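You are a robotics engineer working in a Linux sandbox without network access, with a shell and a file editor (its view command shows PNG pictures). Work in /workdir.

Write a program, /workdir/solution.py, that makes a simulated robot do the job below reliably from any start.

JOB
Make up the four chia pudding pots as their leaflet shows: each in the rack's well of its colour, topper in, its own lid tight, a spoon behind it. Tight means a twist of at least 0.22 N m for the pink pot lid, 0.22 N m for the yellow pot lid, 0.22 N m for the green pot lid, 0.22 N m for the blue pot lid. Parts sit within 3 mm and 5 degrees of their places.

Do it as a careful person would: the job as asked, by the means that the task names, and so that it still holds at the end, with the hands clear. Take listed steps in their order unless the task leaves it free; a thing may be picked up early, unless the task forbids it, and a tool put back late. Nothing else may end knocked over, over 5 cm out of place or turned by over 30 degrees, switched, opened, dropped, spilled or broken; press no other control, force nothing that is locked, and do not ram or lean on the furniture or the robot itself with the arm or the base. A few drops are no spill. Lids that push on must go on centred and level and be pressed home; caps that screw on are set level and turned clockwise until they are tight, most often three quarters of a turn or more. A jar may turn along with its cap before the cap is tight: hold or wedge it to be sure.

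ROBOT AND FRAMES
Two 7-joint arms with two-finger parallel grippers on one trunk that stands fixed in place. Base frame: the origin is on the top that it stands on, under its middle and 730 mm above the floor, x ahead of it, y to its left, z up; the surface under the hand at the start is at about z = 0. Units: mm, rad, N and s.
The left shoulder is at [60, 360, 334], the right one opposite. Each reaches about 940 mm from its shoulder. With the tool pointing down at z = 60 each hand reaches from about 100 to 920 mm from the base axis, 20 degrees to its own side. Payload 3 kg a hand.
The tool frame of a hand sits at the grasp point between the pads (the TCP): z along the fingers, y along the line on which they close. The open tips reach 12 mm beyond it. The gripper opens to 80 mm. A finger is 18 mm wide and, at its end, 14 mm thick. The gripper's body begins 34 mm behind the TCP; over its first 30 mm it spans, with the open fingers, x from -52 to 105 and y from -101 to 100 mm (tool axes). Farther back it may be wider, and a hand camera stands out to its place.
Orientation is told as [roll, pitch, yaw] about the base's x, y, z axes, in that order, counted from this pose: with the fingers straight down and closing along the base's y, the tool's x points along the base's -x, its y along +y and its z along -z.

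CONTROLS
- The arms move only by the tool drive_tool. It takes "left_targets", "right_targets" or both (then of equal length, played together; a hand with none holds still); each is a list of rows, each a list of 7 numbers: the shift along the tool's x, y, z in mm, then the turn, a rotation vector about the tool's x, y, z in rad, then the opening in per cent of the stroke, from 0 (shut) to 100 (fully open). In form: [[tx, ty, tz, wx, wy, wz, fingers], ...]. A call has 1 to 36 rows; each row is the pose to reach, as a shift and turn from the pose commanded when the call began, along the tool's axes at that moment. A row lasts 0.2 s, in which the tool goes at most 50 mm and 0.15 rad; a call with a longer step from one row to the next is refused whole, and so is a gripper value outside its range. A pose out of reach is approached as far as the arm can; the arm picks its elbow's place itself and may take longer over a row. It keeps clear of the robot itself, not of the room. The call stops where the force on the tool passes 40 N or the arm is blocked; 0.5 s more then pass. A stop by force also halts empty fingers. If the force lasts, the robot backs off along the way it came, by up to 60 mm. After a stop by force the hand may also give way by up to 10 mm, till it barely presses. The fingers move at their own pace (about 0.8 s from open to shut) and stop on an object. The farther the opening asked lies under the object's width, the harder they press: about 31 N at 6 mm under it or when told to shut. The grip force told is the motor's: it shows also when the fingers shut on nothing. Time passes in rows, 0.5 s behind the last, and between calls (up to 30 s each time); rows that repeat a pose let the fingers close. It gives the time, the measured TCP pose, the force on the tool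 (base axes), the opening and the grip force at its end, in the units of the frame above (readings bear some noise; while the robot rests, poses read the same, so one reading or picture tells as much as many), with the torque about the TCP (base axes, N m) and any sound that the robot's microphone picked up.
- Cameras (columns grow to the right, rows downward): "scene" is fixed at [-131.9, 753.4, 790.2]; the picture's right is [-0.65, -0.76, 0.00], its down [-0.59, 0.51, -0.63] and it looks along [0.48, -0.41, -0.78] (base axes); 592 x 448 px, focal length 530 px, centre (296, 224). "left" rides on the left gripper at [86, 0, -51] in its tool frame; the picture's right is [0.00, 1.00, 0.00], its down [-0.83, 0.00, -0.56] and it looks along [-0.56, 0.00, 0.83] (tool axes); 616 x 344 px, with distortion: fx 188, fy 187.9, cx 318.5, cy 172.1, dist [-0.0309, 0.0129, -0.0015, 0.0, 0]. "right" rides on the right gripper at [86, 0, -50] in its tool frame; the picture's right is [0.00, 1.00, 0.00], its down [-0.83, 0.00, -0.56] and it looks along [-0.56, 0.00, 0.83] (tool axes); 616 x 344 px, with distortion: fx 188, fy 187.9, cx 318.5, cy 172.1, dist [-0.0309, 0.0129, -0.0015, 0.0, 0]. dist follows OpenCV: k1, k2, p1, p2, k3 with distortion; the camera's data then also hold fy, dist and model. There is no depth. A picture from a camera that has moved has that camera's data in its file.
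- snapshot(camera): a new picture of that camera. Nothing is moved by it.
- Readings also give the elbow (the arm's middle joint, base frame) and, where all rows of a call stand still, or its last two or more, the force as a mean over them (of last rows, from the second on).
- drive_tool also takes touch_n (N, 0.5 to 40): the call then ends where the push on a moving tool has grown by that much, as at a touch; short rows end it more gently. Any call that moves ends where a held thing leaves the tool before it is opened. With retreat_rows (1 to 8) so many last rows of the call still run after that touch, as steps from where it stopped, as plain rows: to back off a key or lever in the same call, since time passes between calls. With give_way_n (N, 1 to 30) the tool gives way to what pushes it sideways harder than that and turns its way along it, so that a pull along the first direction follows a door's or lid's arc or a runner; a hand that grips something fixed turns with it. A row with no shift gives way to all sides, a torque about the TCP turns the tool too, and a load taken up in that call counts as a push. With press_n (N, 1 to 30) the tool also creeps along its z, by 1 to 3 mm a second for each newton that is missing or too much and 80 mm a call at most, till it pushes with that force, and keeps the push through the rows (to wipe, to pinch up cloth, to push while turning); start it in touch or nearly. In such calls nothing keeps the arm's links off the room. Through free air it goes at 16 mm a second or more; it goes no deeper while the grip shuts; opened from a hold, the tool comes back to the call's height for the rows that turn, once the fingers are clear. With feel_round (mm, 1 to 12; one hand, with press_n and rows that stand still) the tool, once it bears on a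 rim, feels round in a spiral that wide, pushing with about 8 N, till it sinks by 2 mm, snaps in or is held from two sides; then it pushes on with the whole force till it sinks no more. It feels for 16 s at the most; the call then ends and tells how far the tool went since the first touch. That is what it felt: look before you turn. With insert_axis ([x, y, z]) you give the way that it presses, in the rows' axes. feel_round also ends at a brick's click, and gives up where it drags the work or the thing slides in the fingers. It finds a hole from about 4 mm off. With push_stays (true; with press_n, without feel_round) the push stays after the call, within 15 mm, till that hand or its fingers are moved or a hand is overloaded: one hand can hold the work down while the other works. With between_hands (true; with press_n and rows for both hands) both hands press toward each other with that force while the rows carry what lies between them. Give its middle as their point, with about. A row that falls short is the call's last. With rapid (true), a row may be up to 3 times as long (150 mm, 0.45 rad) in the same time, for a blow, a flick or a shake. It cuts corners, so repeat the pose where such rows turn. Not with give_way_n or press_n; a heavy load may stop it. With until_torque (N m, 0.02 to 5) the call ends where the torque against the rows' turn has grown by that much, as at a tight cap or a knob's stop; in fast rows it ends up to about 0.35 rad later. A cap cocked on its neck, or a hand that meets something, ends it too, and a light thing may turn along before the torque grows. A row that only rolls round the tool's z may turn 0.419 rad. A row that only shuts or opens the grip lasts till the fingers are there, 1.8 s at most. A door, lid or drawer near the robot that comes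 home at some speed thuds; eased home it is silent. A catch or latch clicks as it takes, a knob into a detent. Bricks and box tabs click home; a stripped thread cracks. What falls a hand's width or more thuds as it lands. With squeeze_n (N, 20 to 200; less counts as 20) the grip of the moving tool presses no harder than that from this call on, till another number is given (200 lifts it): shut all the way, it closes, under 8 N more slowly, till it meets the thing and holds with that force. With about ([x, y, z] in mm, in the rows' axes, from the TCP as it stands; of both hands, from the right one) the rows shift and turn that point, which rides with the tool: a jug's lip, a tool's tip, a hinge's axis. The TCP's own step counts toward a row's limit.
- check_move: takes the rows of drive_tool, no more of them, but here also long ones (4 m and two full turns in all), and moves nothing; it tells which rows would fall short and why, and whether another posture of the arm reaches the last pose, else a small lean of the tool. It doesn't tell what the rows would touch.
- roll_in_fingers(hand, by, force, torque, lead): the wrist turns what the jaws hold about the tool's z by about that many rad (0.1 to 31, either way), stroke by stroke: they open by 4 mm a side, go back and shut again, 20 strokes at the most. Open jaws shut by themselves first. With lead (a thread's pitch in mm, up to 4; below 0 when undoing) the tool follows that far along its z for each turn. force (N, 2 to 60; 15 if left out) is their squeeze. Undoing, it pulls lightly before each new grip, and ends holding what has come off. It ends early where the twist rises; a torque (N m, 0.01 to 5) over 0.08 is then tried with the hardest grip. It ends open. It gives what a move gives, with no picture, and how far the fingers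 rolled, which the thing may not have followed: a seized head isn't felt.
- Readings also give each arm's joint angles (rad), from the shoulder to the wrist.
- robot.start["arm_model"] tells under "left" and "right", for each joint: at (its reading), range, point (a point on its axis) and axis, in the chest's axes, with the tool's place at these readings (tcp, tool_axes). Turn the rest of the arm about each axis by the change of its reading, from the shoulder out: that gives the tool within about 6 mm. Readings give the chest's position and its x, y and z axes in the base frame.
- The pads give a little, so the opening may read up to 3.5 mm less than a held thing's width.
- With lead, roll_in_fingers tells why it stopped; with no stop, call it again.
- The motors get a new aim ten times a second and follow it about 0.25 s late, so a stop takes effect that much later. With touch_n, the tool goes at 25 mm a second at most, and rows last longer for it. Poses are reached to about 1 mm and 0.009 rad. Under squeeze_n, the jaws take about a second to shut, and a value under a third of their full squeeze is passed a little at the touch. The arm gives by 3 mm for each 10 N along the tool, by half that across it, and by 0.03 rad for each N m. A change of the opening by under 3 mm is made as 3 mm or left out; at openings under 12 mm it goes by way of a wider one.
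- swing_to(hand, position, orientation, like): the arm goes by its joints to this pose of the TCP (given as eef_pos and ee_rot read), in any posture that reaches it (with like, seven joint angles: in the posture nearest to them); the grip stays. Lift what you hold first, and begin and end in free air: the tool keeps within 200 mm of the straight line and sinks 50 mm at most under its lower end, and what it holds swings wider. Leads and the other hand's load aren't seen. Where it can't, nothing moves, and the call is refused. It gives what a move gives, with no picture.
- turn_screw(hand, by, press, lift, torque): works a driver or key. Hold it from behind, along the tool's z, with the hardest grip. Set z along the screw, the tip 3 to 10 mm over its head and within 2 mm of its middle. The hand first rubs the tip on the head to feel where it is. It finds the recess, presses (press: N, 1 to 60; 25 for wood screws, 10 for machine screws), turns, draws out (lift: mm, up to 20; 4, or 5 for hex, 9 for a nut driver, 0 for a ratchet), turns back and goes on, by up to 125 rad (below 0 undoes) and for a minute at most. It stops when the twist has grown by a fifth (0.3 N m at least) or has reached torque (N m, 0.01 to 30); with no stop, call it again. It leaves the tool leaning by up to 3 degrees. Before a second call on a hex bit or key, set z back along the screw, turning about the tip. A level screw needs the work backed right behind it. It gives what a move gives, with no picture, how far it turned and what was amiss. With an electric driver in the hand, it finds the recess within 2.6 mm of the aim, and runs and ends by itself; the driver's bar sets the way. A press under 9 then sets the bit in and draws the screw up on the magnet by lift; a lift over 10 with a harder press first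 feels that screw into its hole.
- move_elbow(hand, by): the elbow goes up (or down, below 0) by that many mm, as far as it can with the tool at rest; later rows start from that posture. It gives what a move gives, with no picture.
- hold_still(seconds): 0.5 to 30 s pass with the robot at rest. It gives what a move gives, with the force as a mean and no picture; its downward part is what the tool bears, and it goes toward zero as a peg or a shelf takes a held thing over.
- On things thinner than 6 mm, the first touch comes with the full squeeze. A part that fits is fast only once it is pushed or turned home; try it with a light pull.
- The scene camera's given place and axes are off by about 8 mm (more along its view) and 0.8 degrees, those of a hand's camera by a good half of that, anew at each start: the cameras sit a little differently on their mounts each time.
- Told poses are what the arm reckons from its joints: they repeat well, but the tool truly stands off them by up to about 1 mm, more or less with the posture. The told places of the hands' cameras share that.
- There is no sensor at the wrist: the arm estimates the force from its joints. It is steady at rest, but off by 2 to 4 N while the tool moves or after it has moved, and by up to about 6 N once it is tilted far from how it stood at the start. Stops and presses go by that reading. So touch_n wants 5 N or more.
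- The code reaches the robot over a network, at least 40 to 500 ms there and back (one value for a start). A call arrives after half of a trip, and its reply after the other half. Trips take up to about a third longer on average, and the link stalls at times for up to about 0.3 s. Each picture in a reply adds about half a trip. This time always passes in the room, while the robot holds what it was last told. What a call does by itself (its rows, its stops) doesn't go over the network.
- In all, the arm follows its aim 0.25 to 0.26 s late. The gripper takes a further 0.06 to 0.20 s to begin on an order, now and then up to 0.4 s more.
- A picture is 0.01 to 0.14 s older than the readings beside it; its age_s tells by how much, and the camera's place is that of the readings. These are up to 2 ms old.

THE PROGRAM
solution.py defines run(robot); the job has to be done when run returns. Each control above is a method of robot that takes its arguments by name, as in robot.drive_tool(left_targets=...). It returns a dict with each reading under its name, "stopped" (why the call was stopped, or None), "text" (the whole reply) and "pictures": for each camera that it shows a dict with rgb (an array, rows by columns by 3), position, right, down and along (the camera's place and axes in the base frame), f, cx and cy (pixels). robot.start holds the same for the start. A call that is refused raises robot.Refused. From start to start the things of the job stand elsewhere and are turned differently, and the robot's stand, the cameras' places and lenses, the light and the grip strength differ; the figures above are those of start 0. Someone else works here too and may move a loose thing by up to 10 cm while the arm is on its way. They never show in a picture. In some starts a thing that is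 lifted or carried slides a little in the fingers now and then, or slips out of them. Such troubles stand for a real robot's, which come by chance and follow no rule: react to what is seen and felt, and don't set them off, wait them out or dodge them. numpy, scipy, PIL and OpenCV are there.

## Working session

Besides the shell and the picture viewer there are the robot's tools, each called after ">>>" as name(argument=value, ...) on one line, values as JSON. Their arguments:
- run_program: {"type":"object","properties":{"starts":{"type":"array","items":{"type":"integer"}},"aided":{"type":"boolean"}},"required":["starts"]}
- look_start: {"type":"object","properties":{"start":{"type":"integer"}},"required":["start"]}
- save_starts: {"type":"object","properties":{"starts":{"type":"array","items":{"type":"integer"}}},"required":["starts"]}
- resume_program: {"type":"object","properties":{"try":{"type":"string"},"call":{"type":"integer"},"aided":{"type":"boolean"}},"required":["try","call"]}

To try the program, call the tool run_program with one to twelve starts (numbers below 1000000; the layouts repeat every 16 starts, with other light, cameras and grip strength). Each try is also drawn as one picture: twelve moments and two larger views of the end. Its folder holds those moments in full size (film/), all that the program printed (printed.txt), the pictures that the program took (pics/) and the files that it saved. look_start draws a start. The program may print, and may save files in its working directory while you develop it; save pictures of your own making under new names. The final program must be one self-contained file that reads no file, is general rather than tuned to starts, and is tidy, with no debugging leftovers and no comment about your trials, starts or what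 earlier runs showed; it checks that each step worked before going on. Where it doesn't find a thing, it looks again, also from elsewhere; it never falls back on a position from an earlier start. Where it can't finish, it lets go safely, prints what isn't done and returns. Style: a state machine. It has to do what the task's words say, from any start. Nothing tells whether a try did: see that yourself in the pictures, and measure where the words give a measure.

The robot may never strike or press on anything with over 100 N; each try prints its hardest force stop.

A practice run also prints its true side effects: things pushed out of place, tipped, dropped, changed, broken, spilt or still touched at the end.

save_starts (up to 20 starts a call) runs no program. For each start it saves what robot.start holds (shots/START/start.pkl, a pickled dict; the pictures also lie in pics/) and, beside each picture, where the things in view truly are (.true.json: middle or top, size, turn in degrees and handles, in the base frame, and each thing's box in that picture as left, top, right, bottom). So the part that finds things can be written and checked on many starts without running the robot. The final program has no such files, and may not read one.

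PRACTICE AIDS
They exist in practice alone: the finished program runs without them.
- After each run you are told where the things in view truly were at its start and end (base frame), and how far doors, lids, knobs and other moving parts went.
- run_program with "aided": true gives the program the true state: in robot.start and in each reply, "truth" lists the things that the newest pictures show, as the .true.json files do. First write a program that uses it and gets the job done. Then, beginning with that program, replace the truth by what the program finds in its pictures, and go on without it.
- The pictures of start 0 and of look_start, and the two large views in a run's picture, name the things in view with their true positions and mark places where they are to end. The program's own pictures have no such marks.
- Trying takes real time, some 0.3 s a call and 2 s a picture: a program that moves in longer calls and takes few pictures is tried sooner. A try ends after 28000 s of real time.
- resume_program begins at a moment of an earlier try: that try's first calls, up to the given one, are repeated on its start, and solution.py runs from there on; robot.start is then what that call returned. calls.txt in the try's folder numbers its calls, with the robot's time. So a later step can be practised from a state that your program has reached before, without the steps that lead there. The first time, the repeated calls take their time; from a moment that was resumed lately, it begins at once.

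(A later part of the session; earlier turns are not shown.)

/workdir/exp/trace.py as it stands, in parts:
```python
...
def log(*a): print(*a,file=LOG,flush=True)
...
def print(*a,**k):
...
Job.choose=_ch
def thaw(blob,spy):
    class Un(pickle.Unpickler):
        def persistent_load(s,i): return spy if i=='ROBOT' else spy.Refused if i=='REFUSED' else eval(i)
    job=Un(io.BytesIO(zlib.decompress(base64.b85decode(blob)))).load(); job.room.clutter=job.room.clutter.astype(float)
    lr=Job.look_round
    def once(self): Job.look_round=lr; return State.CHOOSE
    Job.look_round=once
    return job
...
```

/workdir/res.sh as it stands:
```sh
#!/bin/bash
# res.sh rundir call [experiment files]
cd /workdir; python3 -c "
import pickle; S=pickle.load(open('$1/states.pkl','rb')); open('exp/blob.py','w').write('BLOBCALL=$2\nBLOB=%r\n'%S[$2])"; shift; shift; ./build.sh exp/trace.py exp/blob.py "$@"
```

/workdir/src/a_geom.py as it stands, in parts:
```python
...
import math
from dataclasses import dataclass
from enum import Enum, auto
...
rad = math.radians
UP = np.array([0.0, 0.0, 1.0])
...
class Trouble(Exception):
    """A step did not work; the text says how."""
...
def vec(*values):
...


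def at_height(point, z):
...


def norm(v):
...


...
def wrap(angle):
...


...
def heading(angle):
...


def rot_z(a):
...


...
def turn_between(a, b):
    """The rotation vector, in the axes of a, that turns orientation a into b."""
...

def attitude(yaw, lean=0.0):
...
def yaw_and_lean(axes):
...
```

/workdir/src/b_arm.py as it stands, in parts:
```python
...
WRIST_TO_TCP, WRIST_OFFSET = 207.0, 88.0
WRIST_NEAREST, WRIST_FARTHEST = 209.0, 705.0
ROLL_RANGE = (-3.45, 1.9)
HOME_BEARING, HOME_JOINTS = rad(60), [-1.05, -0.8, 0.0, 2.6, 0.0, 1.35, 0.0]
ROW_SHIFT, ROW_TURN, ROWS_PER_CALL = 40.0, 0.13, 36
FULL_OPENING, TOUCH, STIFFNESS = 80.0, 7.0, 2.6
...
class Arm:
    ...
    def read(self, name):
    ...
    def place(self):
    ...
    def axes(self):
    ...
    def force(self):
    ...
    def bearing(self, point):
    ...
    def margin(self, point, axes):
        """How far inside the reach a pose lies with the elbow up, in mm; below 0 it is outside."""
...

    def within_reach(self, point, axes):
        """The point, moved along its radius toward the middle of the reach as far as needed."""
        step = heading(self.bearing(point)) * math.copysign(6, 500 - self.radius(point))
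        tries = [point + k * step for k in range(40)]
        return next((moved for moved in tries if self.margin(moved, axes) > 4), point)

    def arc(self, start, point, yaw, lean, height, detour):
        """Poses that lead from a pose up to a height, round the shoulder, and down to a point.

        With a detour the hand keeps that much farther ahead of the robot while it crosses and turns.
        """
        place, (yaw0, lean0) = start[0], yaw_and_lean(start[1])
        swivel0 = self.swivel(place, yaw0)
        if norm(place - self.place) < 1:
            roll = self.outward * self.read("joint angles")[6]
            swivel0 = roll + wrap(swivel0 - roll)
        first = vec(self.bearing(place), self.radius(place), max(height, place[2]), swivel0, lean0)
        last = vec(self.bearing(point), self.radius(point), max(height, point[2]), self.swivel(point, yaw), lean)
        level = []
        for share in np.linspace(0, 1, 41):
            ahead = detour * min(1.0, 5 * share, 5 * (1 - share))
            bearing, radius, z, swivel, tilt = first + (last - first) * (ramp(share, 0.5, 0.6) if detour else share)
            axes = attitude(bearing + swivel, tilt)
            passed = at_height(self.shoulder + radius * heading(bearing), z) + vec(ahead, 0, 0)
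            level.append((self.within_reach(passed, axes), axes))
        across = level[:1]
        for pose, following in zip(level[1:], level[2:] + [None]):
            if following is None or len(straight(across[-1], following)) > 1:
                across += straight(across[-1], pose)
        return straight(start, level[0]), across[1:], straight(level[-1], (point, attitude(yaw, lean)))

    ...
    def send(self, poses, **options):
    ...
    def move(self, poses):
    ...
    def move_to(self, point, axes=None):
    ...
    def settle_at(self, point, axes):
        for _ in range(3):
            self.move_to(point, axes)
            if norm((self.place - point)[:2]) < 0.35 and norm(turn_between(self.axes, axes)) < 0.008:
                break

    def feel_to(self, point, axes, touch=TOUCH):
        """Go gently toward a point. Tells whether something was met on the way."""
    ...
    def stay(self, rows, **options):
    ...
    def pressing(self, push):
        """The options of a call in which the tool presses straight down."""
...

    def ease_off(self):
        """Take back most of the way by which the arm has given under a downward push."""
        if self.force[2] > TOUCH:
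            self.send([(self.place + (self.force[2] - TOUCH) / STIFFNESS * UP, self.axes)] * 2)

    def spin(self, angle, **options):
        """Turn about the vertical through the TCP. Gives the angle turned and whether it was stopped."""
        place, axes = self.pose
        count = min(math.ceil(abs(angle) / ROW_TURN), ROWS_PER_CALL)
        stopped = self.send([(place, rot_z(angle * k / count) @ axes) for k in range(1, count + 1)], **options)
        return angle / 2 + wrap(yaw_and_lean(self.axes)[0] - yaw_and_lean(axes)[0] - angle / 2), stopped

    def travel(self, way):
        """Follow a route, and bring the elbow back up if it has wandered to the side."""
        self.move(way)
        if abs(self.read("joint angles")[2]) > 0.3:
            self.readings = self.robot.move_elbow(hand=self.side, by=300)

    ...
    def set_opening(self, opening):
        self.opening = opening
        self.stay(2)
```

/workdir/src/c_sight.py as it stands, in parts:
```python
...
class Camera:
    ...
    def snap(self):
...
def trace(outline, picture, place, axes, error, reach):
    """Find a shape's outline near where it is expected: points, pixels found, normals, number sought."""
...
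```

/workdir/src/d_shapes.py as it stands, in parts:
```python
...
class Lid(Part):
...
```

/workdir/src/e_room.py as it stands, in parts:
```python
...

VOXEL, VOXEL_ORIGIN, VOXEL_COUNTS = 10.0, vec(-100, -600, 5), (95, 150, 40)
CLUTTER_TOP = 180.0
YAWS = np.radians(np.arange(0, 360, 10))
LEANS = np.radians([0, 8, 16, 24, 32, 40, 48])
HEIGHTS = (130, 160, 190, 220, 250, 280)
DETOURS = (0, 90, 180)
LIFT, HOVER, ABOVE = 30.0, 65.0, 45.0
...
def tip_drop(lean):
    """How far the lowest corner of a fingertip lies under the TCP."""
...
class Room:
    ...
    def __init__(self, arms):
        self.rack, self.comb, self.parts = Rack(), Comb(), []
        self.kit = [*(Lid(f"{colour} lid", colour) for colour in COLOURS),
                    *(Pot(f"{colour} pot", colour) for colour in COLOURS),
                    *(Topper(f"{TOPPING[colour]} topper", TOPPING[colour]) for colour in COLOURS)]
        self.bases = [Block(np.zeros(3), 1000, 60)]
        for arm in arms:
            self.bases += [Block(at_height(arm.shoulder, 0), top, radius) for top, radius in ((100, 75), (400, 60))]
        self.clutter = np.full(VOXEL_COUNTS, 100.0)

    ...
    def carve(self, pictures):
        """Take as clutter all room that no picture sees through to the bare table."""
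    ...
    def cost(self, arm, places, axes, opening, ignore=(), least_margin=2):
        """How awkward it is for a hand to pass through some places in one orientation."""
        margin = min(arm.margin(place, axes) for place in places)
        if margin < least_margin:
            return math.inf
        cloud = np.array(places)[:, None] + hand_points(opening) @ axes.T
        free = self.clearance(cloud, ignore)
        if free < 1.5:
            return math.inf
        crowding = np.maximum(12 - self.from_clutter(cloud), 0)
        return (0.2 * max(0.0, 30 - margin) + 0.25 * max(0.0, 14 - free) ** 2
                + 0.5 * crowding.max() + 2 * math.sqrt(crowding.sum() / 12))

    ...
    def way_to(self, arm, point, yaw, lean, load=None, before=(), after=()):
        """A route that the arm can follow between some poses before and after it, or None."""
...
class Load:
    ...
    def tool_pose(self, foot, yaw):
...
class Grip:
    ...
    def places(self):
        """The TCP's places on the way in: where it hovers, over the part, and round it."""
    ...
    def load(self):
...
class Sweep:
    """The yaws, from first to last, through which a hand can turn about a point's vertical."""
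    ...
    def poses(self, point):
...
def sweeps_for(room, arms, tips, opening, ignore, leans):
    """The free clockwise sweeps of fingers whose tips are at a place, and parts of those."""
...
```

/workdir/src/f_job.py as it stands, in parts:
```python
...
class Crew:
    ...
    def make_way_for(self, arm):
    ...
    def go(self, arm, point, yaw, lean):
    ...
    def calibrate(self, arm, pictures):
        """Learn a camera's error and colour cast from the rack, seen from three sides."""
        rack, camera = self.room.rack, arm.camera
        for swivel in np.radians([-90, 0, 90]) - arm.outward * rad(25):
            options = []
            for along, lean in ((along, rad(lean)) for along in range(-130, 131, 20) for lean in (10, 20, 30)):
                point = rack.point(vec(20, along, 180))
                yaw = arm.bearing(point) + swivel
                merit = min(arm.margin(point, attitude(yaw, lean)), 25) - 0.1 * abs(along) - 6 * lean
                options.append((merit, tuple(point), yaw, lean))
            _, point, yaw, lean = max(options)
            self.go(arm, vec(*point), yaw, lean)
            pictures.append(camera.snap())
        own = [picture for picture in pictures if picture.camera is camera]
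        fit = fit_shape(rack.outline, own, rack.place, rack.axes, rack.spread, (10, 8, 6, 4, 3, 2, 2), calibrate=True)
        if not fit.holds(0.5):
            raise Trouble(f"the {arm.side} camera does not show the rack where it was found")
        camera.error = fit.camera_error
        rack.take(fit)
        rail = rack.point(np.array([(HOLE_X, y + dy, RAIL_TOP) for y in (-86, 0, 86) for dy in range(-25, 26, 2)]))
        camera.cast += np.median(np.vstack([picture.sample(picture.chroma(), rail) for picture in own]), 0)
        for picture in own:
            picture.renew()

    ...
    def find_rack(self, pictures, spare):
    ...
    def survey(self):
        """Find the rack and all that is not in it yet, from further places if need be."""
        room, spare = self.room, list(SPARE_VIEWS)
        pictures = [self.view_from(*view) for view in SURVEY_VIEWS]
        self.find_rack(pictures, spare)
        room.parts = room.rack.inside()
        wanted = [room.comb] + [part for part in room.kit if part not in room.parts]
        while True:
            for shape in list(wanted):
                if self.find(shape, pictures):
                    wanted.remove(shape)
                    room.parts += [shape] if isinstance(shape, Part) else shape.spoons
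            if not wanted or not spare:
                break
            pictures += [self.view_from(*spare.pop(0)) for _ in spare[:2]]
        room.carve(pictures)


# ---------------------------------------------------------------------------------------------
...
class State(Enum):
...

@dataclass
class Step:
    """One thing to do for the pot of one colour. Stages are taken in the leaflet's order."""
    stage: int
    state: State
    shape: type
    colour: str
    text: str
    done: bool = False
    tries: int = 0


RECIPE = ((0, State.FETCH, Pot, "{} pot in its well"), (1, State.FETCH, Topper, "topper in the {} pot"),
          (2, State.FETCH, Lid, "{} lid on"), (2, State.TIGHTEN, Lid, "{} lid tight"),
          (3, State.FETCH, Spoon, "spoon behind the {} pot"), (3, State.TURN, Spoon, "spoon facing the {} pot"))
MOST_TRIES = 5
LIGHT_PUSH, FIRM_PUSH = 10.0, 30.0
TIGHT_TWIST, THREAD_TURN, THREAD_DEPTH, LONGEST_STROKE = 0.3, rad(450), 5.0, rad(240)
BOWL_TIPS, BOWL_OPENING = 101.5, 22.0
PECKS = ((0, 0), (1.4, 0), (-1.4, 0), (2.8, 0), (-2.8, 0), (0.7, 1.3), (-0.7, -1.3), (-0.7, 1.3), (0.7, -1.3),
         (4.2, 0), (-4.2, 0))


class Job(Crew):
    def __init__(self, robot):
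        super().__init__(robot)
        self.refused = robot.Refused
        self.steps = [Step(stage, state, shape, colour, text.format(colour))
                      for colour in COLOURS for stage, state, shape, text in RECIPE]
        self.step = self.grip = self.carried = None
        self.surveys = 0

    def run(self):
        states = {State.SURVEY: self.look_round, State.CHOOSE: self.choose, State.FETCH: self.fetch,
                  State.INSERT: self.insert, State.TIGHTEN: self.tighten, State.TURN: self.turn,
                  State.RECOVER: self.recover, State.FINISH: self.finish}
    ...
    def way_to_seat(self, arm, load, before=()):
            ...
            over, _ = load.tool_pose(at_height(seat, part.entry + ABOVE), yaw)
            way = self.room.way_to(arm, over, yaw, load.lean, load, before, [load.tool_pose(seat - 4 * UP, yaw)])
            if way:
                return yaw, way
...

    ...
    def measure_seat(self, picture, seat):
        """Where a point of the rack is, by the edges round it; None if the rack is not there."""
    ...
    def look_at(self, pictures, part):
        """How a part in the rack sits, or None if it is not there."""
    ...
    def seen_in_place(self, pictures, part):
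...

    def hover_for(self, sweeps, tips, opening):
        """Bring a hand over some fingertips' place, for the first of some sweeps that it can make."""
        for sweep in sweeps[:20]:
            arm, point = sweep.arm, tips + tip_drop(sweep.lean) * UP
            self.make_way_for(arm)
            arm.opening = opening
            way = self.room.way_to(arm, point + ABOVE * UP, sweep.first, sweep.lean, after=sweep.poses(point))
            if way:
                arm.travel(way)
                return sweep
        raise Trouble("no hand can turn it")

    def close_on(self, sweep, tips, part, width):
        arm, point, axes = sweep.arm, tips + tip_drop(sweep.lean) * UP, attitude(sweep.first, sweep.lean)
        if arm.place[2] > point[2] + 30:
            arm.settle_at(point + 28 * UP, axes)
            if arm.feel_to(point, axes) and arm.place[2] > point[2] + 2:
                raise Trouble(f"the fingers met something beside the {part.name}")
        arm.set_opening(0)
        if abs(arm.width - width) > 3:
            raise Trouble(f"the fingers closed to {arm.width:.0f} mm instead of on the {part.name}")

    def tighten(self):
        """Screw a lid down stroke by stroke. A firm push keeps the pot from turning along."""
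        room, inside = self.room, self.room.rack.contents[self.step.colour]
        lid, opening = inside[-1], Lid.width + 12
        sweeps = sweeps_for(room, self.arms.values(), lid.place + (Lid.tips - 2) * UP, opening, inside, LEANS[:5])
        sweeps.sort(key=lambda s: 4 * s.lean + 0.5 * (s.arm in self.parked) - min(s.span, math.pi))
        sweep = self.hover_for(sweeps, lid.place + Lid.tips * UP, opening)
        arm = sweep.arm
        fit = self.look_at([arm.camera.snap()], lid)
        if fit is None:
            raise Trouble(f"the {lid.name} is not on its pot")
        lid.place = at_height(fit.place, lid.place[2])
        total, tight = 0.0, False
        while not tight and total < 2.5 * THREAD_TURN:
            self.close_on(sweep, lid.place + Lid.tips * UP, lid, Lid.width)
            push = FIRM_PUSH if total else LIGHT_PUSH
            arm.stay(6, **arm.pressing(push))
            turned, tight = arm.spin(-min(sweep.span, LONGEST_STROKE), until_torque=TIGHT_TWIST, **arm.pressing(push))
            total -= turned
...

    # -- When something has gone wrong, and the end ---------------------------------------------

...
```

View /workdir/v/a.png

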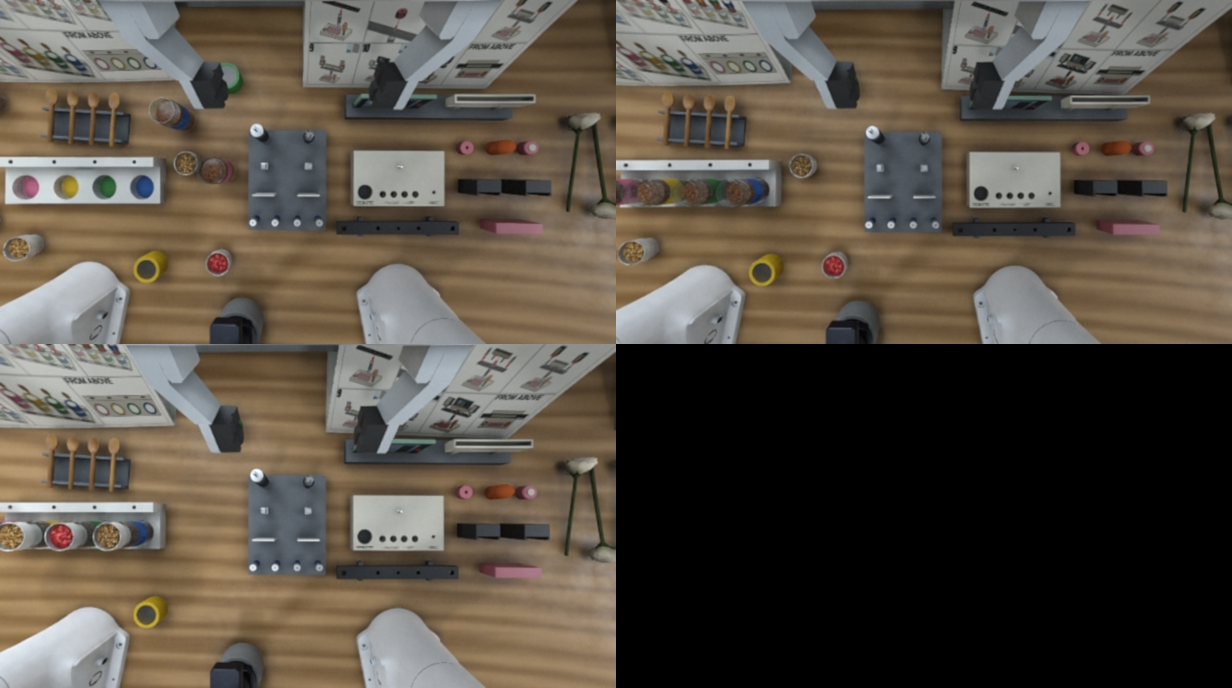

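```bash
cd /workdir && python3 - <<'E'
import pickle,numpy as np
for s in range(16):
    S=pickle.load(open(f'shots/{s}/start.pkl','rb')); print(s,S['left_eef_pos'],np.round(S['left_ee_rot'],1),S['right_eef_pos'],np.round(S['right_ee_rot'],1))
E
ls -d runs/* | tr '\n' ' '; cat exp/e35.py; cat exp/util.py | head -40
```

```text
0 [434.5, 394.6, 244.7] [ 0.  0. -0.] [535.8, 31.5, 347.7] [0. 0. 0.]
1 [498.1, 391.0, 298.0] [0. 0. 0.] [676.4, -115.8, 327.0] [0. 0. 0.]
2 [477.5, 203.7, 327.7] [0. 0. 0.] [637.5, -197.5, 299.6] [ 0. -0.  0.]
3 [520.2, 310.2, 277.9] [0. 0. 0.] [548.0, -75.8, 350.8] [0. 0. 0.]
4 [400.6, 540.2, 297.8] [0. 0. 0.] [541.0, 66.4, 305.7] [-0.  0.  0.]
5 [586.3, 300.4, 325.6] [ 0.  0. -0.] [509.8, -193.7, 337.1] [0. 0. 0.]
6 [511.4, 416.4, 258.7] [0. 0. 0.] [536.3, -133.0, 337.8] [0. 0. 0.]
7 [491.3, 279.2, 331.8] [ 0. -0. -0.] [573.0, -360.3, 240.5] [0. 0. 0.]
8 [488.7, 461.9, 337.1] [0. 0. 0.] [569.8, -26.6, 268.2] [ 0. -0.  0.]
9 [346.7, 504.1, 323.4] [0. 0. 0.] [558.3, 37.8, 296.3] [0. 0. 0.]
10 [421.0, 506.9, 301.3] [0. 0. 0.] [557.2, 53.0, 340.0] [0. 0. 0.]
11 [568.6, 256.3, 265.3] [0. 0. 0.] [585.8, -238.5, 255.2] [0. 0. 0.]
12 [513.8, 222.7, 260.5] [0. 0. 0.] [582.5, -256.0, 349.1] [0. 0. 0.]
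13 [341.3, 501.5, 295.6] [-0.  0.  0.] [484.1, 35.2, 321.5] [0. 0. 0.]
14 [425.6, 512.7, 317.2] [-0.  0.  0.] [546.2, 105.2, 295.3] [0. 0. 0.]
15 [640.1, 253.0, 317.6] [0. 0. 0.] [585.2, -243.9, 276.6] [0. 0. 0.]
runs/002_start5 runs/003_start0 runs/004_start0 runs/005_start0 runs/006_start0 runs/007_start0 runs/008_start0 runs/009_start0 runs/010_start0 runs/011_start0 runs/012_start0 runs/013_start0 runs/014_start0 runs/015_start0 runs/016_start1001 runs/016_start1018 runs/016_start1035 runs/016_start1052 runs/016_start1069 runs/016_start1086 runs/016_start1103 runs/016_start1111 runs/017_start1001 runs/018_start1001 runs/019_start1001 runs/020_start1001 runs/021_start1001 runs/022_start1001 runs/023_start1001 runs/024_start1001 runs/025_start1001 runs/026_start1001 runs/027_start1001 runs/028_start1001 runs/029_start1001 runs/030_start1001 runs/031_start1001 runs/031_start1002 runs/032_start1001 runs/032_start1002 def experiment(job):
    arm,R=job.arms['left'],job.arms['right']
    arm.readings=R.readings=arm.robot.start
    y0,lean=yaw_and_lean(arm.axes); point=arm.place
    def stroke(P,tau,step=.1):
        if P:
            arm.set_opening(0); arm.stay(6,press_n=P,insert_axis=arm.downward())
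        m0=arm.read('moment')[2]
        o=dict(press_n=P,insert_axis=arm.downward()) if P else {}
        st=arm.send([(arm.place,attitude(y0-step*k,lean)) for k in range(1,int(1.2/step)+1)],until_torque=tau,**o)
        log('RES P',P,'tau',tau,'step',step,'turned %.1f'%math.degrees(wrap(y0-yaw_and_lean(arm.axes)[0])),'M %.2f -> %.2f'%(m0,arm.read('moment')[2]),(st or '')[:110])
        if P: arm.ease_off(max(P-8,0)); arm.set_opening(70.4)
        arm.move([(point,attitude(y0,lean))])
    for tau in (.1,.15,.2,.3): stroke(0,tau)
    for tau in (.25,.35,.45,.55,.7): stroke(30,tau)
    for tau in (.25,.35,.45,.55): stroke(30,tau,.04)
    for tau in (.15,.25,.35): stroke(10,tau)

import pickle, time
SAVED=[]
def snap(arm,tag=''):
    r=arm.robot.snapshot(camera=arm.side); p=r['pictures'][arm.side]
    SAVED.append(dict(tag=tag,side=arm.side,pic=p,place=arm.place,axes=arm.axes,width=arm.width,truth=r.get('truth')))
    return r
def dump():
    pickle.dump(SAVED,open('saved.pkl','wb'))
def say(a,tag='',to=None):
    r=a.readings; y,l=yaw_and_lean(a.axes)
    print(tag,a.side[0],'t',round(r['clock'],1),'at',a.place,'' if to is None else 'err %s'%np.round(a.place-to,1),'y/l',round(math.degrees(y),1),round(math.degrees(l),1),'F',a.force,'M',a.read('moment'),'w',a.width,'stop',str(r['stopped'])[:60],'m',round(a.margin(a.place,a.axes)),'q',np.round(a.read('joint angles'),2))
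def truth(arm,pat):
    r=arm.robot.snapshot(camera=arm.side)
    return [t for t in r['truth'] if pat in t['name']]
```

```bash
cd /workdir && python3 - <<'E'
import re
def sub(f,a,b,n=1):
    s=open(f).read(); assert s.count(a)>=1,(f,a); open(f,'w').write(s.replace(a,b) if n==0 else s.replace(a,b,n))
B,R,J='src/b_arm.py','src/e_room.py','src/f_job.py'
sub(B,'''    def within_reach(self''','''    def intrusion(self, point, axes):
        """How far the wrist is inside the room that is best left to the other arm's shoulder."""
        wrist = point - WRIST_TO_TCP * axes[:, 2]
        return max(0.0, ELBOW_ROOM - norm((wrist - self.shoulder * (1, -1, 1))[:2]))

    def within_reach(self''')
sub(B,"WRIST_NEAREST, WRIST_FARTHEST = 209.0, 705.0","WRIST_NEAREST, WRIST_FARTHEST, ELBOW_ROOM = 209.0, 705.0, 340.0")
sub(B,'''            passed = at_height(self.shoulder + radius * heading(bearing), z) + vec(ahead, 0, 0)
''','''            passed = at_height(self.shoulder + radius * heading(bearing), z)
            passed[0] += np.clip(FARTHEST_DETOUR - passed[0], 0, ahead)
''')
sub(B,"HOME_BEARING, HOME_JOINTS =","FARTHEST_DETOUR = 480.0\nHOME_BEARING, HOME_JOINTS =")
sub(B,'''            if norm((self.place - point)[:2]) < 0.35 and norm(turn_between(self.axes, axes)) < 0.008:
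''','''            if norm((self.place - point) * (1, 1, 0.3)) < 0.45 and norm(turn_between(self.axes, axes)) < 0.008:
''')
sub(R,"CLUTTER_TOP = 180.0","CLUTTER_TOP = 310.0")
sub(R,"HEIGHTS = (130, 160, 190, 220, 250, 280)","HEIGHTS = (130, 160, 190, 220, 250, 295, 340)")
sub(R,"vec(-100, -600, 5), (95, 150, 40)","vec(-100, -700, 5), (95, 160, 40)")
sub(R,"self.clutter = np.full(VOXEL_COUNTS, 100.0)","self.clutter = VOXEL_ORIGIN[2] + VOXEL * np.indices(VOXEL_COUNTS)[2] - CLUTTER_TOP")
sub(R,'''                + 0.5 * crowding.max() + 2 * math.sqrt(crowding.sum() / 12))''','''                + 0.5 * crowding.max() + 2 * math.sqrt(crowding.sum() / 12) + 0.3 * arm.intrusion(places[0], axes))''')
sub(J,'''                merit = min(arm.margin(point, attitude(yaw, lean)), 25) - 0.1 * abs(along) - 6 * lean
''','''                axes = attitude(yaw, lean)
                merit = min(arm.margin(point, axes), 25) - 0.1 * abs(along) - 6 * lean - 0.2 * arm.intrusion(point, axes)
''')
E
cat > exp/e36.py <<'E'

def experiment(job):
    job.step=next(s for s in job.steps if s.text=='pink lid tight')
    room, inside = job.room, job.room.rack.contents['pink']
    lid, opening = inside[-1], Lid.width + 12
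    for a in job.arms.values(): a.readings=a.robot.start
    sweeps = sweeps_for(room, [job.arms['left']], lid.place + (Lid.tips - 2) * UP, opening, inside, LEANS[:5])
    sweeps.sort(key=lambda s: 4 * s.lean - min(s.span, math.pi))
    sweep = job.hover_for(sweeps, lid.place + Lid.tips * UP, opening)
    arm=sweep.arm
    def tr():
        T=arm.robot.snapshot(camera=arm.side)['truth']
        g=lambda n:next(t for t in T if t['name']==n)
        return g('pink pot lid')['yaw'],g('pink pudding pot')['yaw'],g('pink pot lid')['centre'][2]
    log('RES',tr())
    job.close_on(sweep, lid.place + Lid.tips * UP, lid, Lid.width)
    total=0
    for push,tau,ang in [(10,.1,60),(30,.3,60),(30,.3,60),(30,.2,60),(30,.15,60),(20,.2,60),(10,.1,120),(10,.1,60),(30,.3,60),(30,.3,60),(30,.3,60)]:
        arm.set_opening(0); z0=arm.place[2]
        arm.stay(4, **arm.pressing(push)); z1=arm.place[2]
        turned, tight = arm.spin(-rad(ang), until_torque=tau, **arm.pressing(push)); total-=turned; z2=arm.place[2]
        arm.ease_off(); arm.set_opening(opening)
        lid.place[2] = max(lid.place[2] + THREAD_DEPTH * turned / THREAD_TURN, Lid.seat - THREAD_DEPTH)
        log('RES push',push,'tau',tau,'turned %.0f total %.0f'%(math.degrees(turned),math.degrees(total)),bool(tight),'z %.1f %.1f %.1f'%(z0,z1,z2),tr())
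        point = lid.place + (Lid.tips + tip_drop(sweep.lean)) * UP
        arm.move(Sweep(arm, sweep.lean, sweep.first + turned, sweep.first).poses(point))
        arm.settle_at(point,attitude(sweep.first,sweep.lean))
E
sed -i 's/^def thaw(blob,spy):/def regrid(c):\n    if c.shape!=VOXEL_COUNTS: c=np.concatenate([c[:,:1].repeat(10,1),c],1)\n    return c.astype(float)\ndef thaw(blob,spy):/; s/job.room.clutter=job.room.clutter.astype(float)/job.room.clutter=regrid(job.room.clutter)/' exp/trace.py
./res.sh runs/032_start1002 316 exp/e36.py
```

```text
(no output)
```

>>> resume_program(try="runs/032_start1002", call=316, aided=true)

```text
start 1002: the program ran to its end; ended at 650 s after 98 calls; force stops 3, the hardest at 40 N; side effects: phone stand leaflet was pushed out of place; picture: runs/033_start1002/film.png
truly, at the start (base frame, mm): white pot rack middle [323.0, 350.0, 20.0], turned -90.0 degrees; pink pudding pot middle [345.0, 40.0, 39.0], turned -95.0 degrees; bamboo spoon middle [468.0, 425.0, 20.0], turned 86.0 degrees; yellow pudding pot middle [500.0, 567.0, 39.0], turned -99.0 degrees; granola topper middle [174.0, 485.0, 13.0], turned -77.0 degrees; bamboo spoon middle [466.0, 379.0, 20.0], turned 86.0 degrees; green pudding pot middle [365.0, 651.0, 39.0], turned -70.0 degrees; strawberry topper middle [232.0, 578.0, 13.0], turned -88.0 degrees; bamboo spoon middle [463.0, 333.0, 20.0], turned 86.0 degrees; blue pudding pot middle [462.0, 134.0, 39.0], turned -60.0 degrees; granola topper middle [362.0, 118.0, 13.0], turned -88.0 degrees; bamboo spoon middle [460.0, 287.0, 20.0], turned 86.0 degrees; pink pot lid middle [118.0, 635.0, 14.0], turned -112.0 degrees; green pot lid middle [554.0, 29.0, 14.0], turned -93.0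 degrees; blue pot lid middle [469.0, 659.0, 14.0], turned 104.0 degrees; silver pole middle [413.0, -60.0, 80.0], turned -90.0 degrees
truly, at the end (base frame, mm): white pot rack middle [324.0, 351.0, 20.0], turned -90.0 degrees; pink pudding pot middle [310.0, 481.0, 45.0], turned -30.0 degrees; strawberry topper middle [308.0, 308.0, 84.0], turned 140.0 degrees; bamboo spoon middle [468.0, 425.0, 20.0], turned 86.0 degrees; yellow pudding pot middle [309.0, 395.0, 45.0], turned 121.0 degrees; granola topper middle [309.0, 394.0, 84.0], turned -177.0 degrees; bamboo spoon middle [466.0, 379.0, 20.0], turned 86.0 degrees; green pudding pot middle [308.0, 308.0, 45.0], turned -151.0 degrees; strawberry topper middle [310.0, 481.0, 84.0], turned -153.0 degrees; bamboo spoon middle [463.0, 333.0, 20.0], turned 86.0 degrees; blue pudding pot middle [308.0, 222.0, 45.0], turned -41.0 degrees; granola topper middle [308.0, 222.0, 84.0], turned -76.0 degrees; bamboo spoon middle [460.0, 287.0, 20.0], turned 86.0 degrees; pink pot lid middle [310.0, 481.0, 86.0], turned 76.0 degrees; green pot lid middle [554.0, 29.0, 14.0], turned -93.0 degrees; blue pot lid middle [469.0, 659.0, 14.0], turned 104.0 degrees
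```

```bash
cd /workdir && grep "RES\|Trace\|Error" runs/033_start1002/log.txt; grep -c . runs/033_start1002/log.txt; sed -n 10,40p runs/033_start1002/log.txt | cut -c1-130
```

```text
RES (-152.0, 5.0, 91.0)
RES push 10 tau 0.1 turned -60 total 60 False z 97.4 97.4 96.8 (148.0, 4.0, 91.0)
RES push 30 tau 0.3 turned -60 total 120 False z 96.3 93.8 91.4 (89.0, 4.0, 90.0)
RES push 30 tau 0.3 turned -60 total 180 False z 96.2 95.5 94.5 (29.0, 3.0, 89.0)
RES push 30 tau 0.2 turned -13 total 193 True z 95.1 94.5 94.4 (16.0, 8.0, 89.0)
RES push 30 tau 0.15 turned -60 total 253 False z 95.2 93.9 91.7 (-46.0, 9.0, 88.0)
RES push 20 tau 0.2 turned -60 total 313 False z 94.5 94.4 93.3 (-105.0, 7.0, 88.0)
RES push 10 tau 0.1 turned -19 total 332 True z 93.6 93.5 93.4 (-124.0, 8.0, 88.0)
RES push 10 tau 0.1 turned -60 total 391 False z 93.2 93.1 92.2 (176.0, 8.0, 87.0)
RES push 30 tau 0.3 turned -60 total 451 False z 92.9 91.3 90.6 (116.0, 8.0, 86.0)
RES push 30 tau 0.3 turned -13 total 464 True z 92.3 91.3 91.2 (103.0, -3.0, 86.0)
RES push 30 tau 0.3 turned -29 total 493 True z 91.8 90.7 87.8 (76.0, -30.0, 86.0)
110
#325 l9 t517 [309.3 479.3  96.8] [33.1 15.8] F [-1.3 -1.2  7.2] Mz -0.02 w58.7 until_torque=0.1 press_n=10
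#326 l2 t518 [309.3 479.4  96.8] [33.1 15.8] F [-0.8 -1.8  7.4] Mz -0.03 w58.7
#327 l2 t519 [309.3 479.6  96.8] [33.  15.8] F [ 0.3 -1.3 -1.5] Mz -0.08 w70.6
#328 pic 1
RES push 10 tau 0.1 turned -60 total 60 False z 97.4 97.4 96.8 (148.0, 4.0, 91.0)
#329 l18 t524 [307.9 478.5  93. ] [92.8 15.9] F [ 0.2 -1.1 -0.4] Mz 0.29 w70.6
#330 l2 t525 [308.5 479.5  96.5] [92.8 16. ] F [ 0.3 -1.4 -1.3] Mz 0.00 w70.6
#331 l2 t526 [308.4 478.1  96.3] [93.3 15.9] F [ 0.6 -1.4 -0.6] Mz 0.09 w70.6
#332 l2 t527 [308.3 479.4  96.3] [92.8 16.3] F [ 0.5 -1.5 -1.4] Mz 0.08 w70.6
#333 l2 t528 [308.5 479.5  96.3] [92.9 16.3] F [ 0.9 -1.5 -1.3] Mz 0.13 w58.3
#334 l4 t530 [309.2 480.   93.8] [92.8 16.2] F [-0.3 -2.1  1.9] Mz 0.08 w58.0 press_n=30 STOP stopped in row 4 (left hand): the fo
#335 l9 t533 [310.3 480.3  91.4] [32.6 16. ] F [-3.  -5.1 29.2] Mz 0.06 w58.0 until_torque=0.3 press_n=30
#336 l2 t534 [309.7 480.2  91.8] [32.6 15.9] F [2.6 0.1 4.1] Mz 0.09 w58.0
#337 l2 t536 [309.6 480.1  91.7] [32.6 15.8] F [ 2.1 -1.3  0.2] Mz 0.11 w70.9
#338 pic 2
RES push 30 tau 0.3 turned -60 total 120 False z 96.3 93.8 91.4 (89.0, 4.0, 90.0)
#339 l18 t540 [307.6 479.   95.3] [93.1 16.4] F [-1.5 -2.  -0.9] Mz 0.08 w70.9
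#340 l2 t541 [309.  478.5  95.3] [93.1 15.7] F [-1.1 -1.7 -0.9] Mz 0.24 w70.9
#341 l2 t542 [308.6 479.3  95.5] [92.9 16.1] F [-0.5 -1.9 -1.2] Mz 0.12 w70.9
#342 l2 t543 [308.  479.3  96.2] [93.  16.1] F [ 0.4 -1.8 -1. ] Mz 0.14 w58.7
#343 l4 t545 [309.2 480.1  95.5] [93.1 16. ] F [-1.3 -3.7  1.4] Mz 0.44 w58.7 press_n=30 STOP stopped in row 3 (left hand): the fo
#344 l9 t547 [309.9 480.2  94.5] [33.1 15.8] F [-6.2 -3.2 26.9] Mz -0.16 w58.7 until_torque=0.3 press_n=30
#345 l2 t548 [309.4 480.4  94.7] [33.1 15.8] F [-0.3 -2.3  4.5] Mz -0.14 w58.7
#346 l2 t550 [309.5 480.4  94.7] [33.1 15.8] F [ 0.  -0.6  0.2] Mz -0.14 w70.6
#347 pic 3
RES push 30 tau 0.3 turned -60 total 180 False z 96.2 95.5 94.5 (29.0, 3.0, 89.0)
#348 l18 t554 [308.4 479.2  94.3] [92.8 16.1] F [-0.9 -2.  -0.5] Mz 0.20 w70.6
#349 l2 t555 [308.1 479.1  95.1] [92.8 16.1] F [-0.9 -2.1 -0.8] Mz 0.29 w70.6
#350 l2 t557 [308.3 479.1  95.1] [92.8 16.1] F [-0.6 -2.1 -0.6] Mz 0.33 w58.7
#351 l4 t558 [309.3 479.9  94.5] [92.8 15.9] F [-4.1 -5.6 28. ] Mz 0.03 w58.7 press_n=30
#352 l9 t559 [309.4 480.   94.4] [79.8 15.9] F [-5.4 -1.8 16.4] Mz 0.12 w58.7 until_torque=0.2 press_n=30 STOP stopped in row 4 (l
```

```bash
cd /workdir && cat > /tmp/ed.py <<'E'
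def sub(f,a,b,n=1):
    f={'B':'src/b_arm.py','R':'src/e_room.py','J':'src/f_job.py','S':'src/d_shapes.py','C':'src/c_sight.py','G':'src/a_geom.py','T':'exp/trace.py'}[f]; f='/workdir/'+f
    s=open(f).read(); assert s.count(a)>=1,(f,a); assert n==0 or s.count(a)==1,('many',f,a); open(f,'w').write(s.replace(a,b))
def between(f,a,b,new):
    """replace from the start of a up to (not including) b"""
    f={'B':'src/b_arm.py','R':'src/e_room.py','J':'src/f_job.py','S':'src/d_shapes.py','C':'src/c_sight.py','G':'src/a_geom.py','T':'exp/trace.py'}[f]; f='/workdir/'+f
    s=open(f).read(); assert s.count(a)==1,(f,a,s.count(a)); i=s.index(a); j=s.index(b,i+1) if b else len(s); open(f,'w').write(s[:i]+new+s[j:])
E
cp /tmp/ed.py dev/ed.py; python3 - <<'E'
exec(open('/workdir/dev/ed.py').read())
between('B','    def ease_off','    def spin','''    def ease_off(self):
        """Take back the way by which the arm has given under a downward push."""
        if self.force[2] > 4:
            self.send([(self.place + (self.force[2] - 2) / STIFFNESS * UP, self.axes)] * 2)

''')
between('B','    def spin','    def travel','''    def spin(self, angle, **options):
        """Turn about the vertical through the TCP. Gives the reason if the turn was stopped."""
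        place, axes = self.pose
        count = math.ceil(abs(angle) / ROW_TURN)
        return self.send([(place, rot_z(angle * k / count) @ axes) for k in range(1, count + 1)], **options)

''')
between('R','@dataclass\nclass Sweep',None,'''@dataclass
class Sweep:
    """The yaws, from first to last, through which a hand can turn about a point's vertical."""
    cost: float
    arm: Arm
    lean: float
    first: float
    last: float

    @property
    def span(self):
        return abs(self.first - self.last)

    def point(self, tips):
        return tips + tip_drop(self.lean) * UP

    def poses(self, tips):
        return [(self.point(tips), attitude(yaw, self.lean)) for yaw in np.linspace(self.first, self.last, 9)]


def sweeps_for(room, arms, tips, opening, ignore, leans):
    """The free clockwise sweeps of fingers whose tips are at a place, and parts of those."""
    sweeps = []
    for lean, arm in ((lean, arm) for lean in leans for arm in arms):
        yaws = arm.bearing(tips) + arm.outward * np.arange(*ROLL_RANGE, rad(5))
        places = [tips + (tip_drop(lean) + up) * UP for up in (0, 20, ABOVE)]
        costs = np.array([room.cost(arm, places, attitude(yaw, lean), opening, ignore, 6) for yaw in yaws])
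        for run in ndimage.find_objects(ndimage.label(costs < 45)[0]):
            low, high = yaws[run].min(), yaws[run].max()
            sweeps += [Sweep(costs[run].mean(), arm, lean, high - (high - low) * early, low + (high - low) * late)
                       for early, late in ((0, 0), (0.15, 0.15), (0.5, 0), (0, 0.5), (0.35, 0.35))]
    return [sweep for sweep in sweeps if sweep.span > rad(25)]


''')
between('J','    def hover_for','    # -- When something','''    def hover_for(self, sweeps, tips, opening):
        """Bring a hand over some fingertips' place, for the first of some sweeps that it can make."""
        for sweep in sweeps[:20]:
            arm, turning = sweep.arm, sweep.poses(tips)
            self.make_way_for(arm)
            arm.opening = opening
            way = self.room.way_to(arm, sweep.point(tips) + ABOVE * UP, sweep.first, sweep.lean,
                                   after=turning + sweep.poses(tips + 2 * ABOVE * UP)[-1:])
            if way:
                arm.travel(way)
                return sweep
        raise Trouble("no hand can turn it")

    def come_down(self, sweep, tips, part):
        arm, (point, axes) = sweep.arm, sweep.poses(tips)[0]
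        arm.settle_at(point + 28 * UP, axes)
        if arm.feel_to(point, axes) and arm.place[2] > point[2] + 2:
            raise Trouble(f"the fingers met something beside the {part.name}")

    def screw(self, sweep, lid, angle, push, **options):
        """One stroke: grip a lid, push on it, turn it and let go. Gives the reason of an early stop."""
        arm = sweep.arm
        behind = (sweep.first - yaw_and_lean(arm.axes)[0] + 0.2) % math.tau - 0.2
        if behind > 0.05:
            arm.move(replace(sweep, first=sweep.first - behind, last=sweep.first).poses(lid.place + Lid.tips * UP))
        arm.close_on(Lid.width, lid.name)
        for part_push in np.linspace(LIGHT_PUSH, push, round(push / LIGHT_PUSH)):
            arm.stay(3, **arm.pressing(float(part_push)))
        stopped = arm.spin(-angle, **arm.pressing(push), **options)
        lid.place[2] = max(lid.place[2] - THREAD_DEPTH * angle / THREAD_TURN, Lid.seat - THREAD_DEPTH)
        arm.ease_off()
        arm.set_opening(LID_OPENING)
        return stopped

    def tighten(self):
        """Run a lid down its thread, then twist it under a firm push, which keeps the pot from turning along."""
        room, inside = self.room, self.room.rack.contents[self.step.colour]
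        lid = inside[-1]
        sweeps = sweeps_for(room, self.arms.values(), lid.place + (Lid.tips - 2) * UP, LID_OPENING, inside, LEANS[:5])
        sweeps.sort(key=lambda s: 0.1 * s.cost + 4 * s.lean + 0.5 * (s.arm in self.parked) - min(s.span, math.pi))
        sweep = self.hover_for(sweeps, lid.place + Lid.tips * UP, LID_OPENING)
        arm = sweep.arm
        fit = self.look_at([arm.camera.snap()], lid)
        if fit is None:
            raise Trouble(f"the {lid.name} is not on its pot")
        lid.place = at_height(fit.place, lid.place[2])
        self.come_down(sweep, lid.place + Lid.tips * UP, lid)
        strokes = math.ceil(RUN_DOWN / min(sweep.span, LONGEST_STROKE))
        for _ in range(strokes):
            self.screw(sweep, lid, RUN_DOWN / strokes, min(self.step.tries, 2) * LIGHT_PUSH)
        short = min(sweep.span, FIRM_STROKE)
        self.screw(sweep, lid, short, FIRM_PUSH)
        tight = any("torque" in str(self.screw(sweep, lid, short, FIRM_PUSH, until_torque=TIGHT_TWIST)) for _ in range(4))
        arm.move_to(arm.place + ABOVE * UP)
        fit = self.look_at([arm.camera.snap()], lid)
        if not tight or fit is None or fit.place[2] > Lid.seat - THREAD_DEPTH / 2:
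            raise Trouble(f"the {lid.name} has not come down tight")
        self.step.done = True
        return State.CHOOSE

    def turn(self):
        """Take a standing spoon by the faces of its bowl and turn its hollow toward the pot."""
        room, rack, colour = self.room, self.room.rack, self.step.colour
        spoon = rack.contents[colour][-1]
        for _ in range(3):
            if abs(wrap(rack.yaw - spoon.yaw)) < rad(2):
                self.step.done = True
                return State.CHOOSE
            tips, turns = at_height(spoon.place, BOWL_TIPS), []
            for free in sweeps_for(room, self.arms.values(), tips, BOWL_OPENING, rack.contents[colour], [0.0]):
                firsts = spoon.yaw + math.pi * (np.arange(-4, 4) + 0.5)
                for first in firsts[(firsts <= free.first) & (firsts >= free.last)]:
                    for wanted in (rack.yaw - spoon.yaw) % math.tau - vec(0, math.tau):
                        last = np.clip(first + wanted, free.last, free.first)
                        cost = 0.1 * free.cost + 10 * abs(first + wanted - last) + abs(wanted) + (free.arm in self.parked)
                        turns.append(replace(free, cost=cost, first=first, last=last))
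            sweep = self.hover_for(sorted(turns, key=lambda s: s.cost), tips, BOWL_OPENING)
            arm = sweep.arm
            picture = arm.camera.snap()
            hole = self.measure_seat(picture, rack.hole(colour))
            if hole is None or self.look_at([picture], spoon) is None:
                raise Trouble("the spoon is not in its hole")
            self.come_down(sweep, at_height(hole, BOWL_TIPS), spoon)
            arm.close_on(BOWL_THICKNESS, spoon.name)
            arm.move(sweep.poses(at_height(hole, BOWL_TIPS)))
            spoon.axes = rot_z(sweep.last - sweep.first) @ spoon.axes
            arm.set_opening(BOWL_OPENING)
            arm.move_to(arm.place + ABOVE * UP)
            if not self.seen_in_place([arm.camera.snap()], spoon):
                raise Trouble("the spoon does not stand in its hole")
        raise Trouble("the spoon could not be turned far enough")

''')
sub('J','''TIGHT_TWIST, THREAD_TURN, THREAD_DEPTH, LONGEST_STROKE = 0.3, rad(450), 5.0, rad(240)
BOWL_TIPS, BOWL_OPENING = 101.5, 22.0''','''TIGHT_TWIST, THREAD_TURN, THREAD_DEPTH = 0.28, rad(450), 5.0
RUN_DOWN, LONGEST_STROKE, FIRM_STROKE = rad(470), rad(240), rad(45)
LID_OPENING, BOWL_OPENING, BOWL_TIPS, BOWL_THICKNESS = 70.0, 22.0, 101.5, 5.0''')
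sub('J','''        arm.set_opening(0)
        if abs(arm.width - part.width) > 3:
            raise Trouble(f"the fingers closed to {arm.width:.0f} mm instead of on the {part.name}")
        self.load''','''        arm.close_on(part.width, part.name)
        self.load''')
sub('B','''        self.opening = opening
        self.stay(2)
''','''        self.opening = opening
        self.stay(2)

    def close_on(self, width, name):
        self.set_opening(0)
        if abs(self.width - width) > 3:
            raise Trouble(f"the fingers closed to {self.width:.0f} mm instead of on the {name}")

''')
sub('G','import dataclass','import dataclass, replace')
sub('J','''            way = self.room.way_to(arm, over, yaw, load.lean, load, before, [load.tool_pose(seat - 4 * UP, yaw)])
''','''            down_and_up = [load.tool_pose(seat + up * UP, yaw) for up in (-4, ABOVE, 2 * ABOVE)]
            way = self.room.way_to(arm, over, yaw, load.lean, load, before, down_and_up)
''')
sub('J','''        self.find_rack(pictures, spare)
        room.parts''','''        room.carve(pictures)
        self.find_rack(pictures, spare)
        room.parts''')
E
./build.sh exp/trace.py
```

```text
(no output)
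```

>>> run_program(starts=[1002,1003])

```text
start 1002: the program ran to its end; ended at 1363 s after 798 calls; force stops 0; side effects: none; picture: runs/034_start1002/film.png
truly, at the start (base frame, mm): white pot rack middle [323.0, 350.0, 20.0], turned -90.0 degrees; pink pudding pot middle [345.0, 40.0, 39.0], turned -95.0 degrees; bamboo spoon middle [468.0, 425.0, 20.0], turned 86.0 degrees; yellow pudding pot middle [500.0, 567.0, 39.0], turned -99.0 degrees; granola topper middle [174.0, 485.0, 13.0], turned -77.0 degrees; bamboo spoon middle [466.0, 379.0, 20.0], turned 86.0 degrees; green pudding pot middle [365.0, 651.0, 39.0], turned -70.0 degrees; strawberry topper middle [232.0, 578.0, 13.0], turned -88.0 degrees; bamboo spoon middle [463.0, 333.0, 20.0], turned 86.0 degrees; blue pudding pot middle [462.0, 134.0, 39.0], turned -60.0 degrees; granola topper middle [362.0, 118.0, 13.0], turned -88.0 degrees; bamboo spoon middle [460.0, 287.0, 20.0], turned 86.0 degrees; pink pot lid middle [118.0, 635.0, 14.0], turned -112.0 degrees; green pot lid middle [554.0, 29.0, 14.0], turned -93.0 degrees; blue pot lid middle [469.0, 659.0, 14.0], turned 104.0 degrees; silver pole middle [413.0, -60.0, 80.0], turned -90.0 degrees
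truly, at the end (base frame, mm): white pot rack middle [325.0, 352.0, 20.0], turned -90.0 degrees; pink pudding pot middle [310.0, 481.0, 45.0], turned -61.0 degrees; strawberry topper middle [310.0, 309.0, 84.0], turned 57.0 degrees; yellow pudding pot middle [311.0, 394.0, 45.0], turned 101.0 degrees; granola topper middle [174.0, 485.0, 13.0], turned -77.0 degrees; bamboo spoon middle [365.0, 309.0, 66.0], turned 90.0 degrees; green pudding pot middle [310.0, 309.0, 45.0], turned 139.0 degrees; bamboo spoon middle [365.0, 223.0, 66.0], turned 90.0 degrees; blue pudding pot middle [311.0, 223.0, 45.0], turned -178.0 degrees; granola topper middle [310.0, 224.0, 84.0], turned -166.0 degrees; pink pot lid middle [310.0, 481.0, 86.0], turned 34.0 degrees; yellow pot lid middle [127.0, 205.0, 14.0], turned -118.0 degrees; green pot lid middle [310.0, 309.0, 86.0], turned 59.0 degrees; blue pot lid middle [311.0, 223.0, 86.0], turned -161.0 degrees
yellow pot in its well: the yellow pot does not sit in its place
yellow pot in its well: the part has not been found
yellow pot in its well: the part has not been found
yellow pot in its well: the part has not been found
yellow pot in its well: the part has not been found
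spoon facing the pink pot: the spoon does not stand in its hole
Not done: yellow pot in its well; topper in the yellow pot; yellow lid on; yellow lid tight; spoon behind the yellow pot; spoon facing the yellow pot

start 1003: the program ran to its end; ended at 1957 s after 949 calls; force stops 0; side effects: none; picture: runs/034_start1003/film.png
truly, at the start (base frame, mm): white pot rack middle [323.0, 50.0, 20.0], turned -90.0 degrees; pink pudding pot middle [399.0, -269.0, 39.0], turned -103.0 degrees; strawberry topper middle [299.0, -242.0, 13.0], turned -85.0 degrees; bamboo spoon middle [452.0, 131.0, 20.0], turned 91.0 degrees; yellow pudding pot middle [483.0, 208.0, 39.0], turned -77.0 degrees; granola topper middle [214.0, 127.0, 13.0], turned -107.0 degrees; bamboo spoon middle [453.0, 85.0, 20.0], turned 91.0 degrees; green pudding pot middle [306.0, 354.0, 39.0], turned 125.0 degrees; strawberry topper middle [370.0, 268.0, 13.0], turned -77.0 degrees; bamboo spoon middle [454.0, 39.0, 20.0], turned 91.0 degrees; blue pudding pot middle [441.0, -111.0, 39.0], turned -83.0 degrees; granola topper middle [336.0, -167.0, 13.0], turned -87.0 degrees; bamboo spoon middle [454.0, -7.0, 20.0], turned 91.0 degrees; pink pot lid middle [180.0, 259.0, 14.0], turned 25.0 degrees; yellow pot lid middle [185.0, -93.0, 14.0], turned -70.0 degrees; green pot lid middle [482.0, -194.0, 14.0], turned -88.0 degrees
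truly, at the end (base frame, mm): white pot rack middle [317.0, 48.0, 20.0], turned -90.0 degrees; pink pudding pot middle [302.0, 176.0, 45.0], turned -66.0 degrees; strawberry topper middle [302.0, 6.0, 84.0], turned -134.0 degrees; bamboo spoon middle [358.0, 177.0, 66.0], turned 90.0 degrees; yellow pudding pot middle [303.0, 91.0, 45.0], turned -104.0 degrees; granola topper middle [302.0, -82.0, 84.0], turned 150.0 degrees; bamboo spoon middle [358.0, 91.0, 66.0], turned 90.0 degrees; green pudding pot middle [302.0, 5.0, 45.0], turned -1.0 degrees; strawberry topper middle [302.0, 176.0, 84.0], turned -107.0 degrees; bamboo spoon middle [365.0, -3.0, 87.0], turned -135.0 degrees; blue pudding pot middle [302.0, -82.0, 45.0], turned -127.0 degrees; granola topper middle [303.0, 92.0, 84.0], turned -106.0 degrees; bamboo spoon middle [359.0, -83.0, 66.0], turned 90.0 degrees; pink pot lid middle [302.0, 176.0, 86.0], turned -35.0 degrees; yellow pot lid middle [303.0, 91.0, 86.0], turned 115.0 degrees; green pot lid middle [302.0, 5.0, 86.0], turned 156.0 degrees
pink pot in its well: the fingers met something beside the pink pot
green pot in its well: the fingers closed to 0 mm instead of on the green pot
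topper in the blue pot: the part has not been found
pink lid on: the rack is not where it was
blue lid on: the left arm was stopped on its way (stopped in row 4 (left hand): the held thing left the tool; the commanded pose is now the measured one)
spoon behind the green pot: the spoon does not sit in its place
spoon facing the green pot: the spoon is not in its hole
spoon behind the green pot: the part has not been found
spoon behind the green pot: the part has not been found
spoon behind the green pot: the part has not been found
spoon behind the green pot: the part has not been found
Not done: spoon behind the green pot; spoon facing the green pot
```

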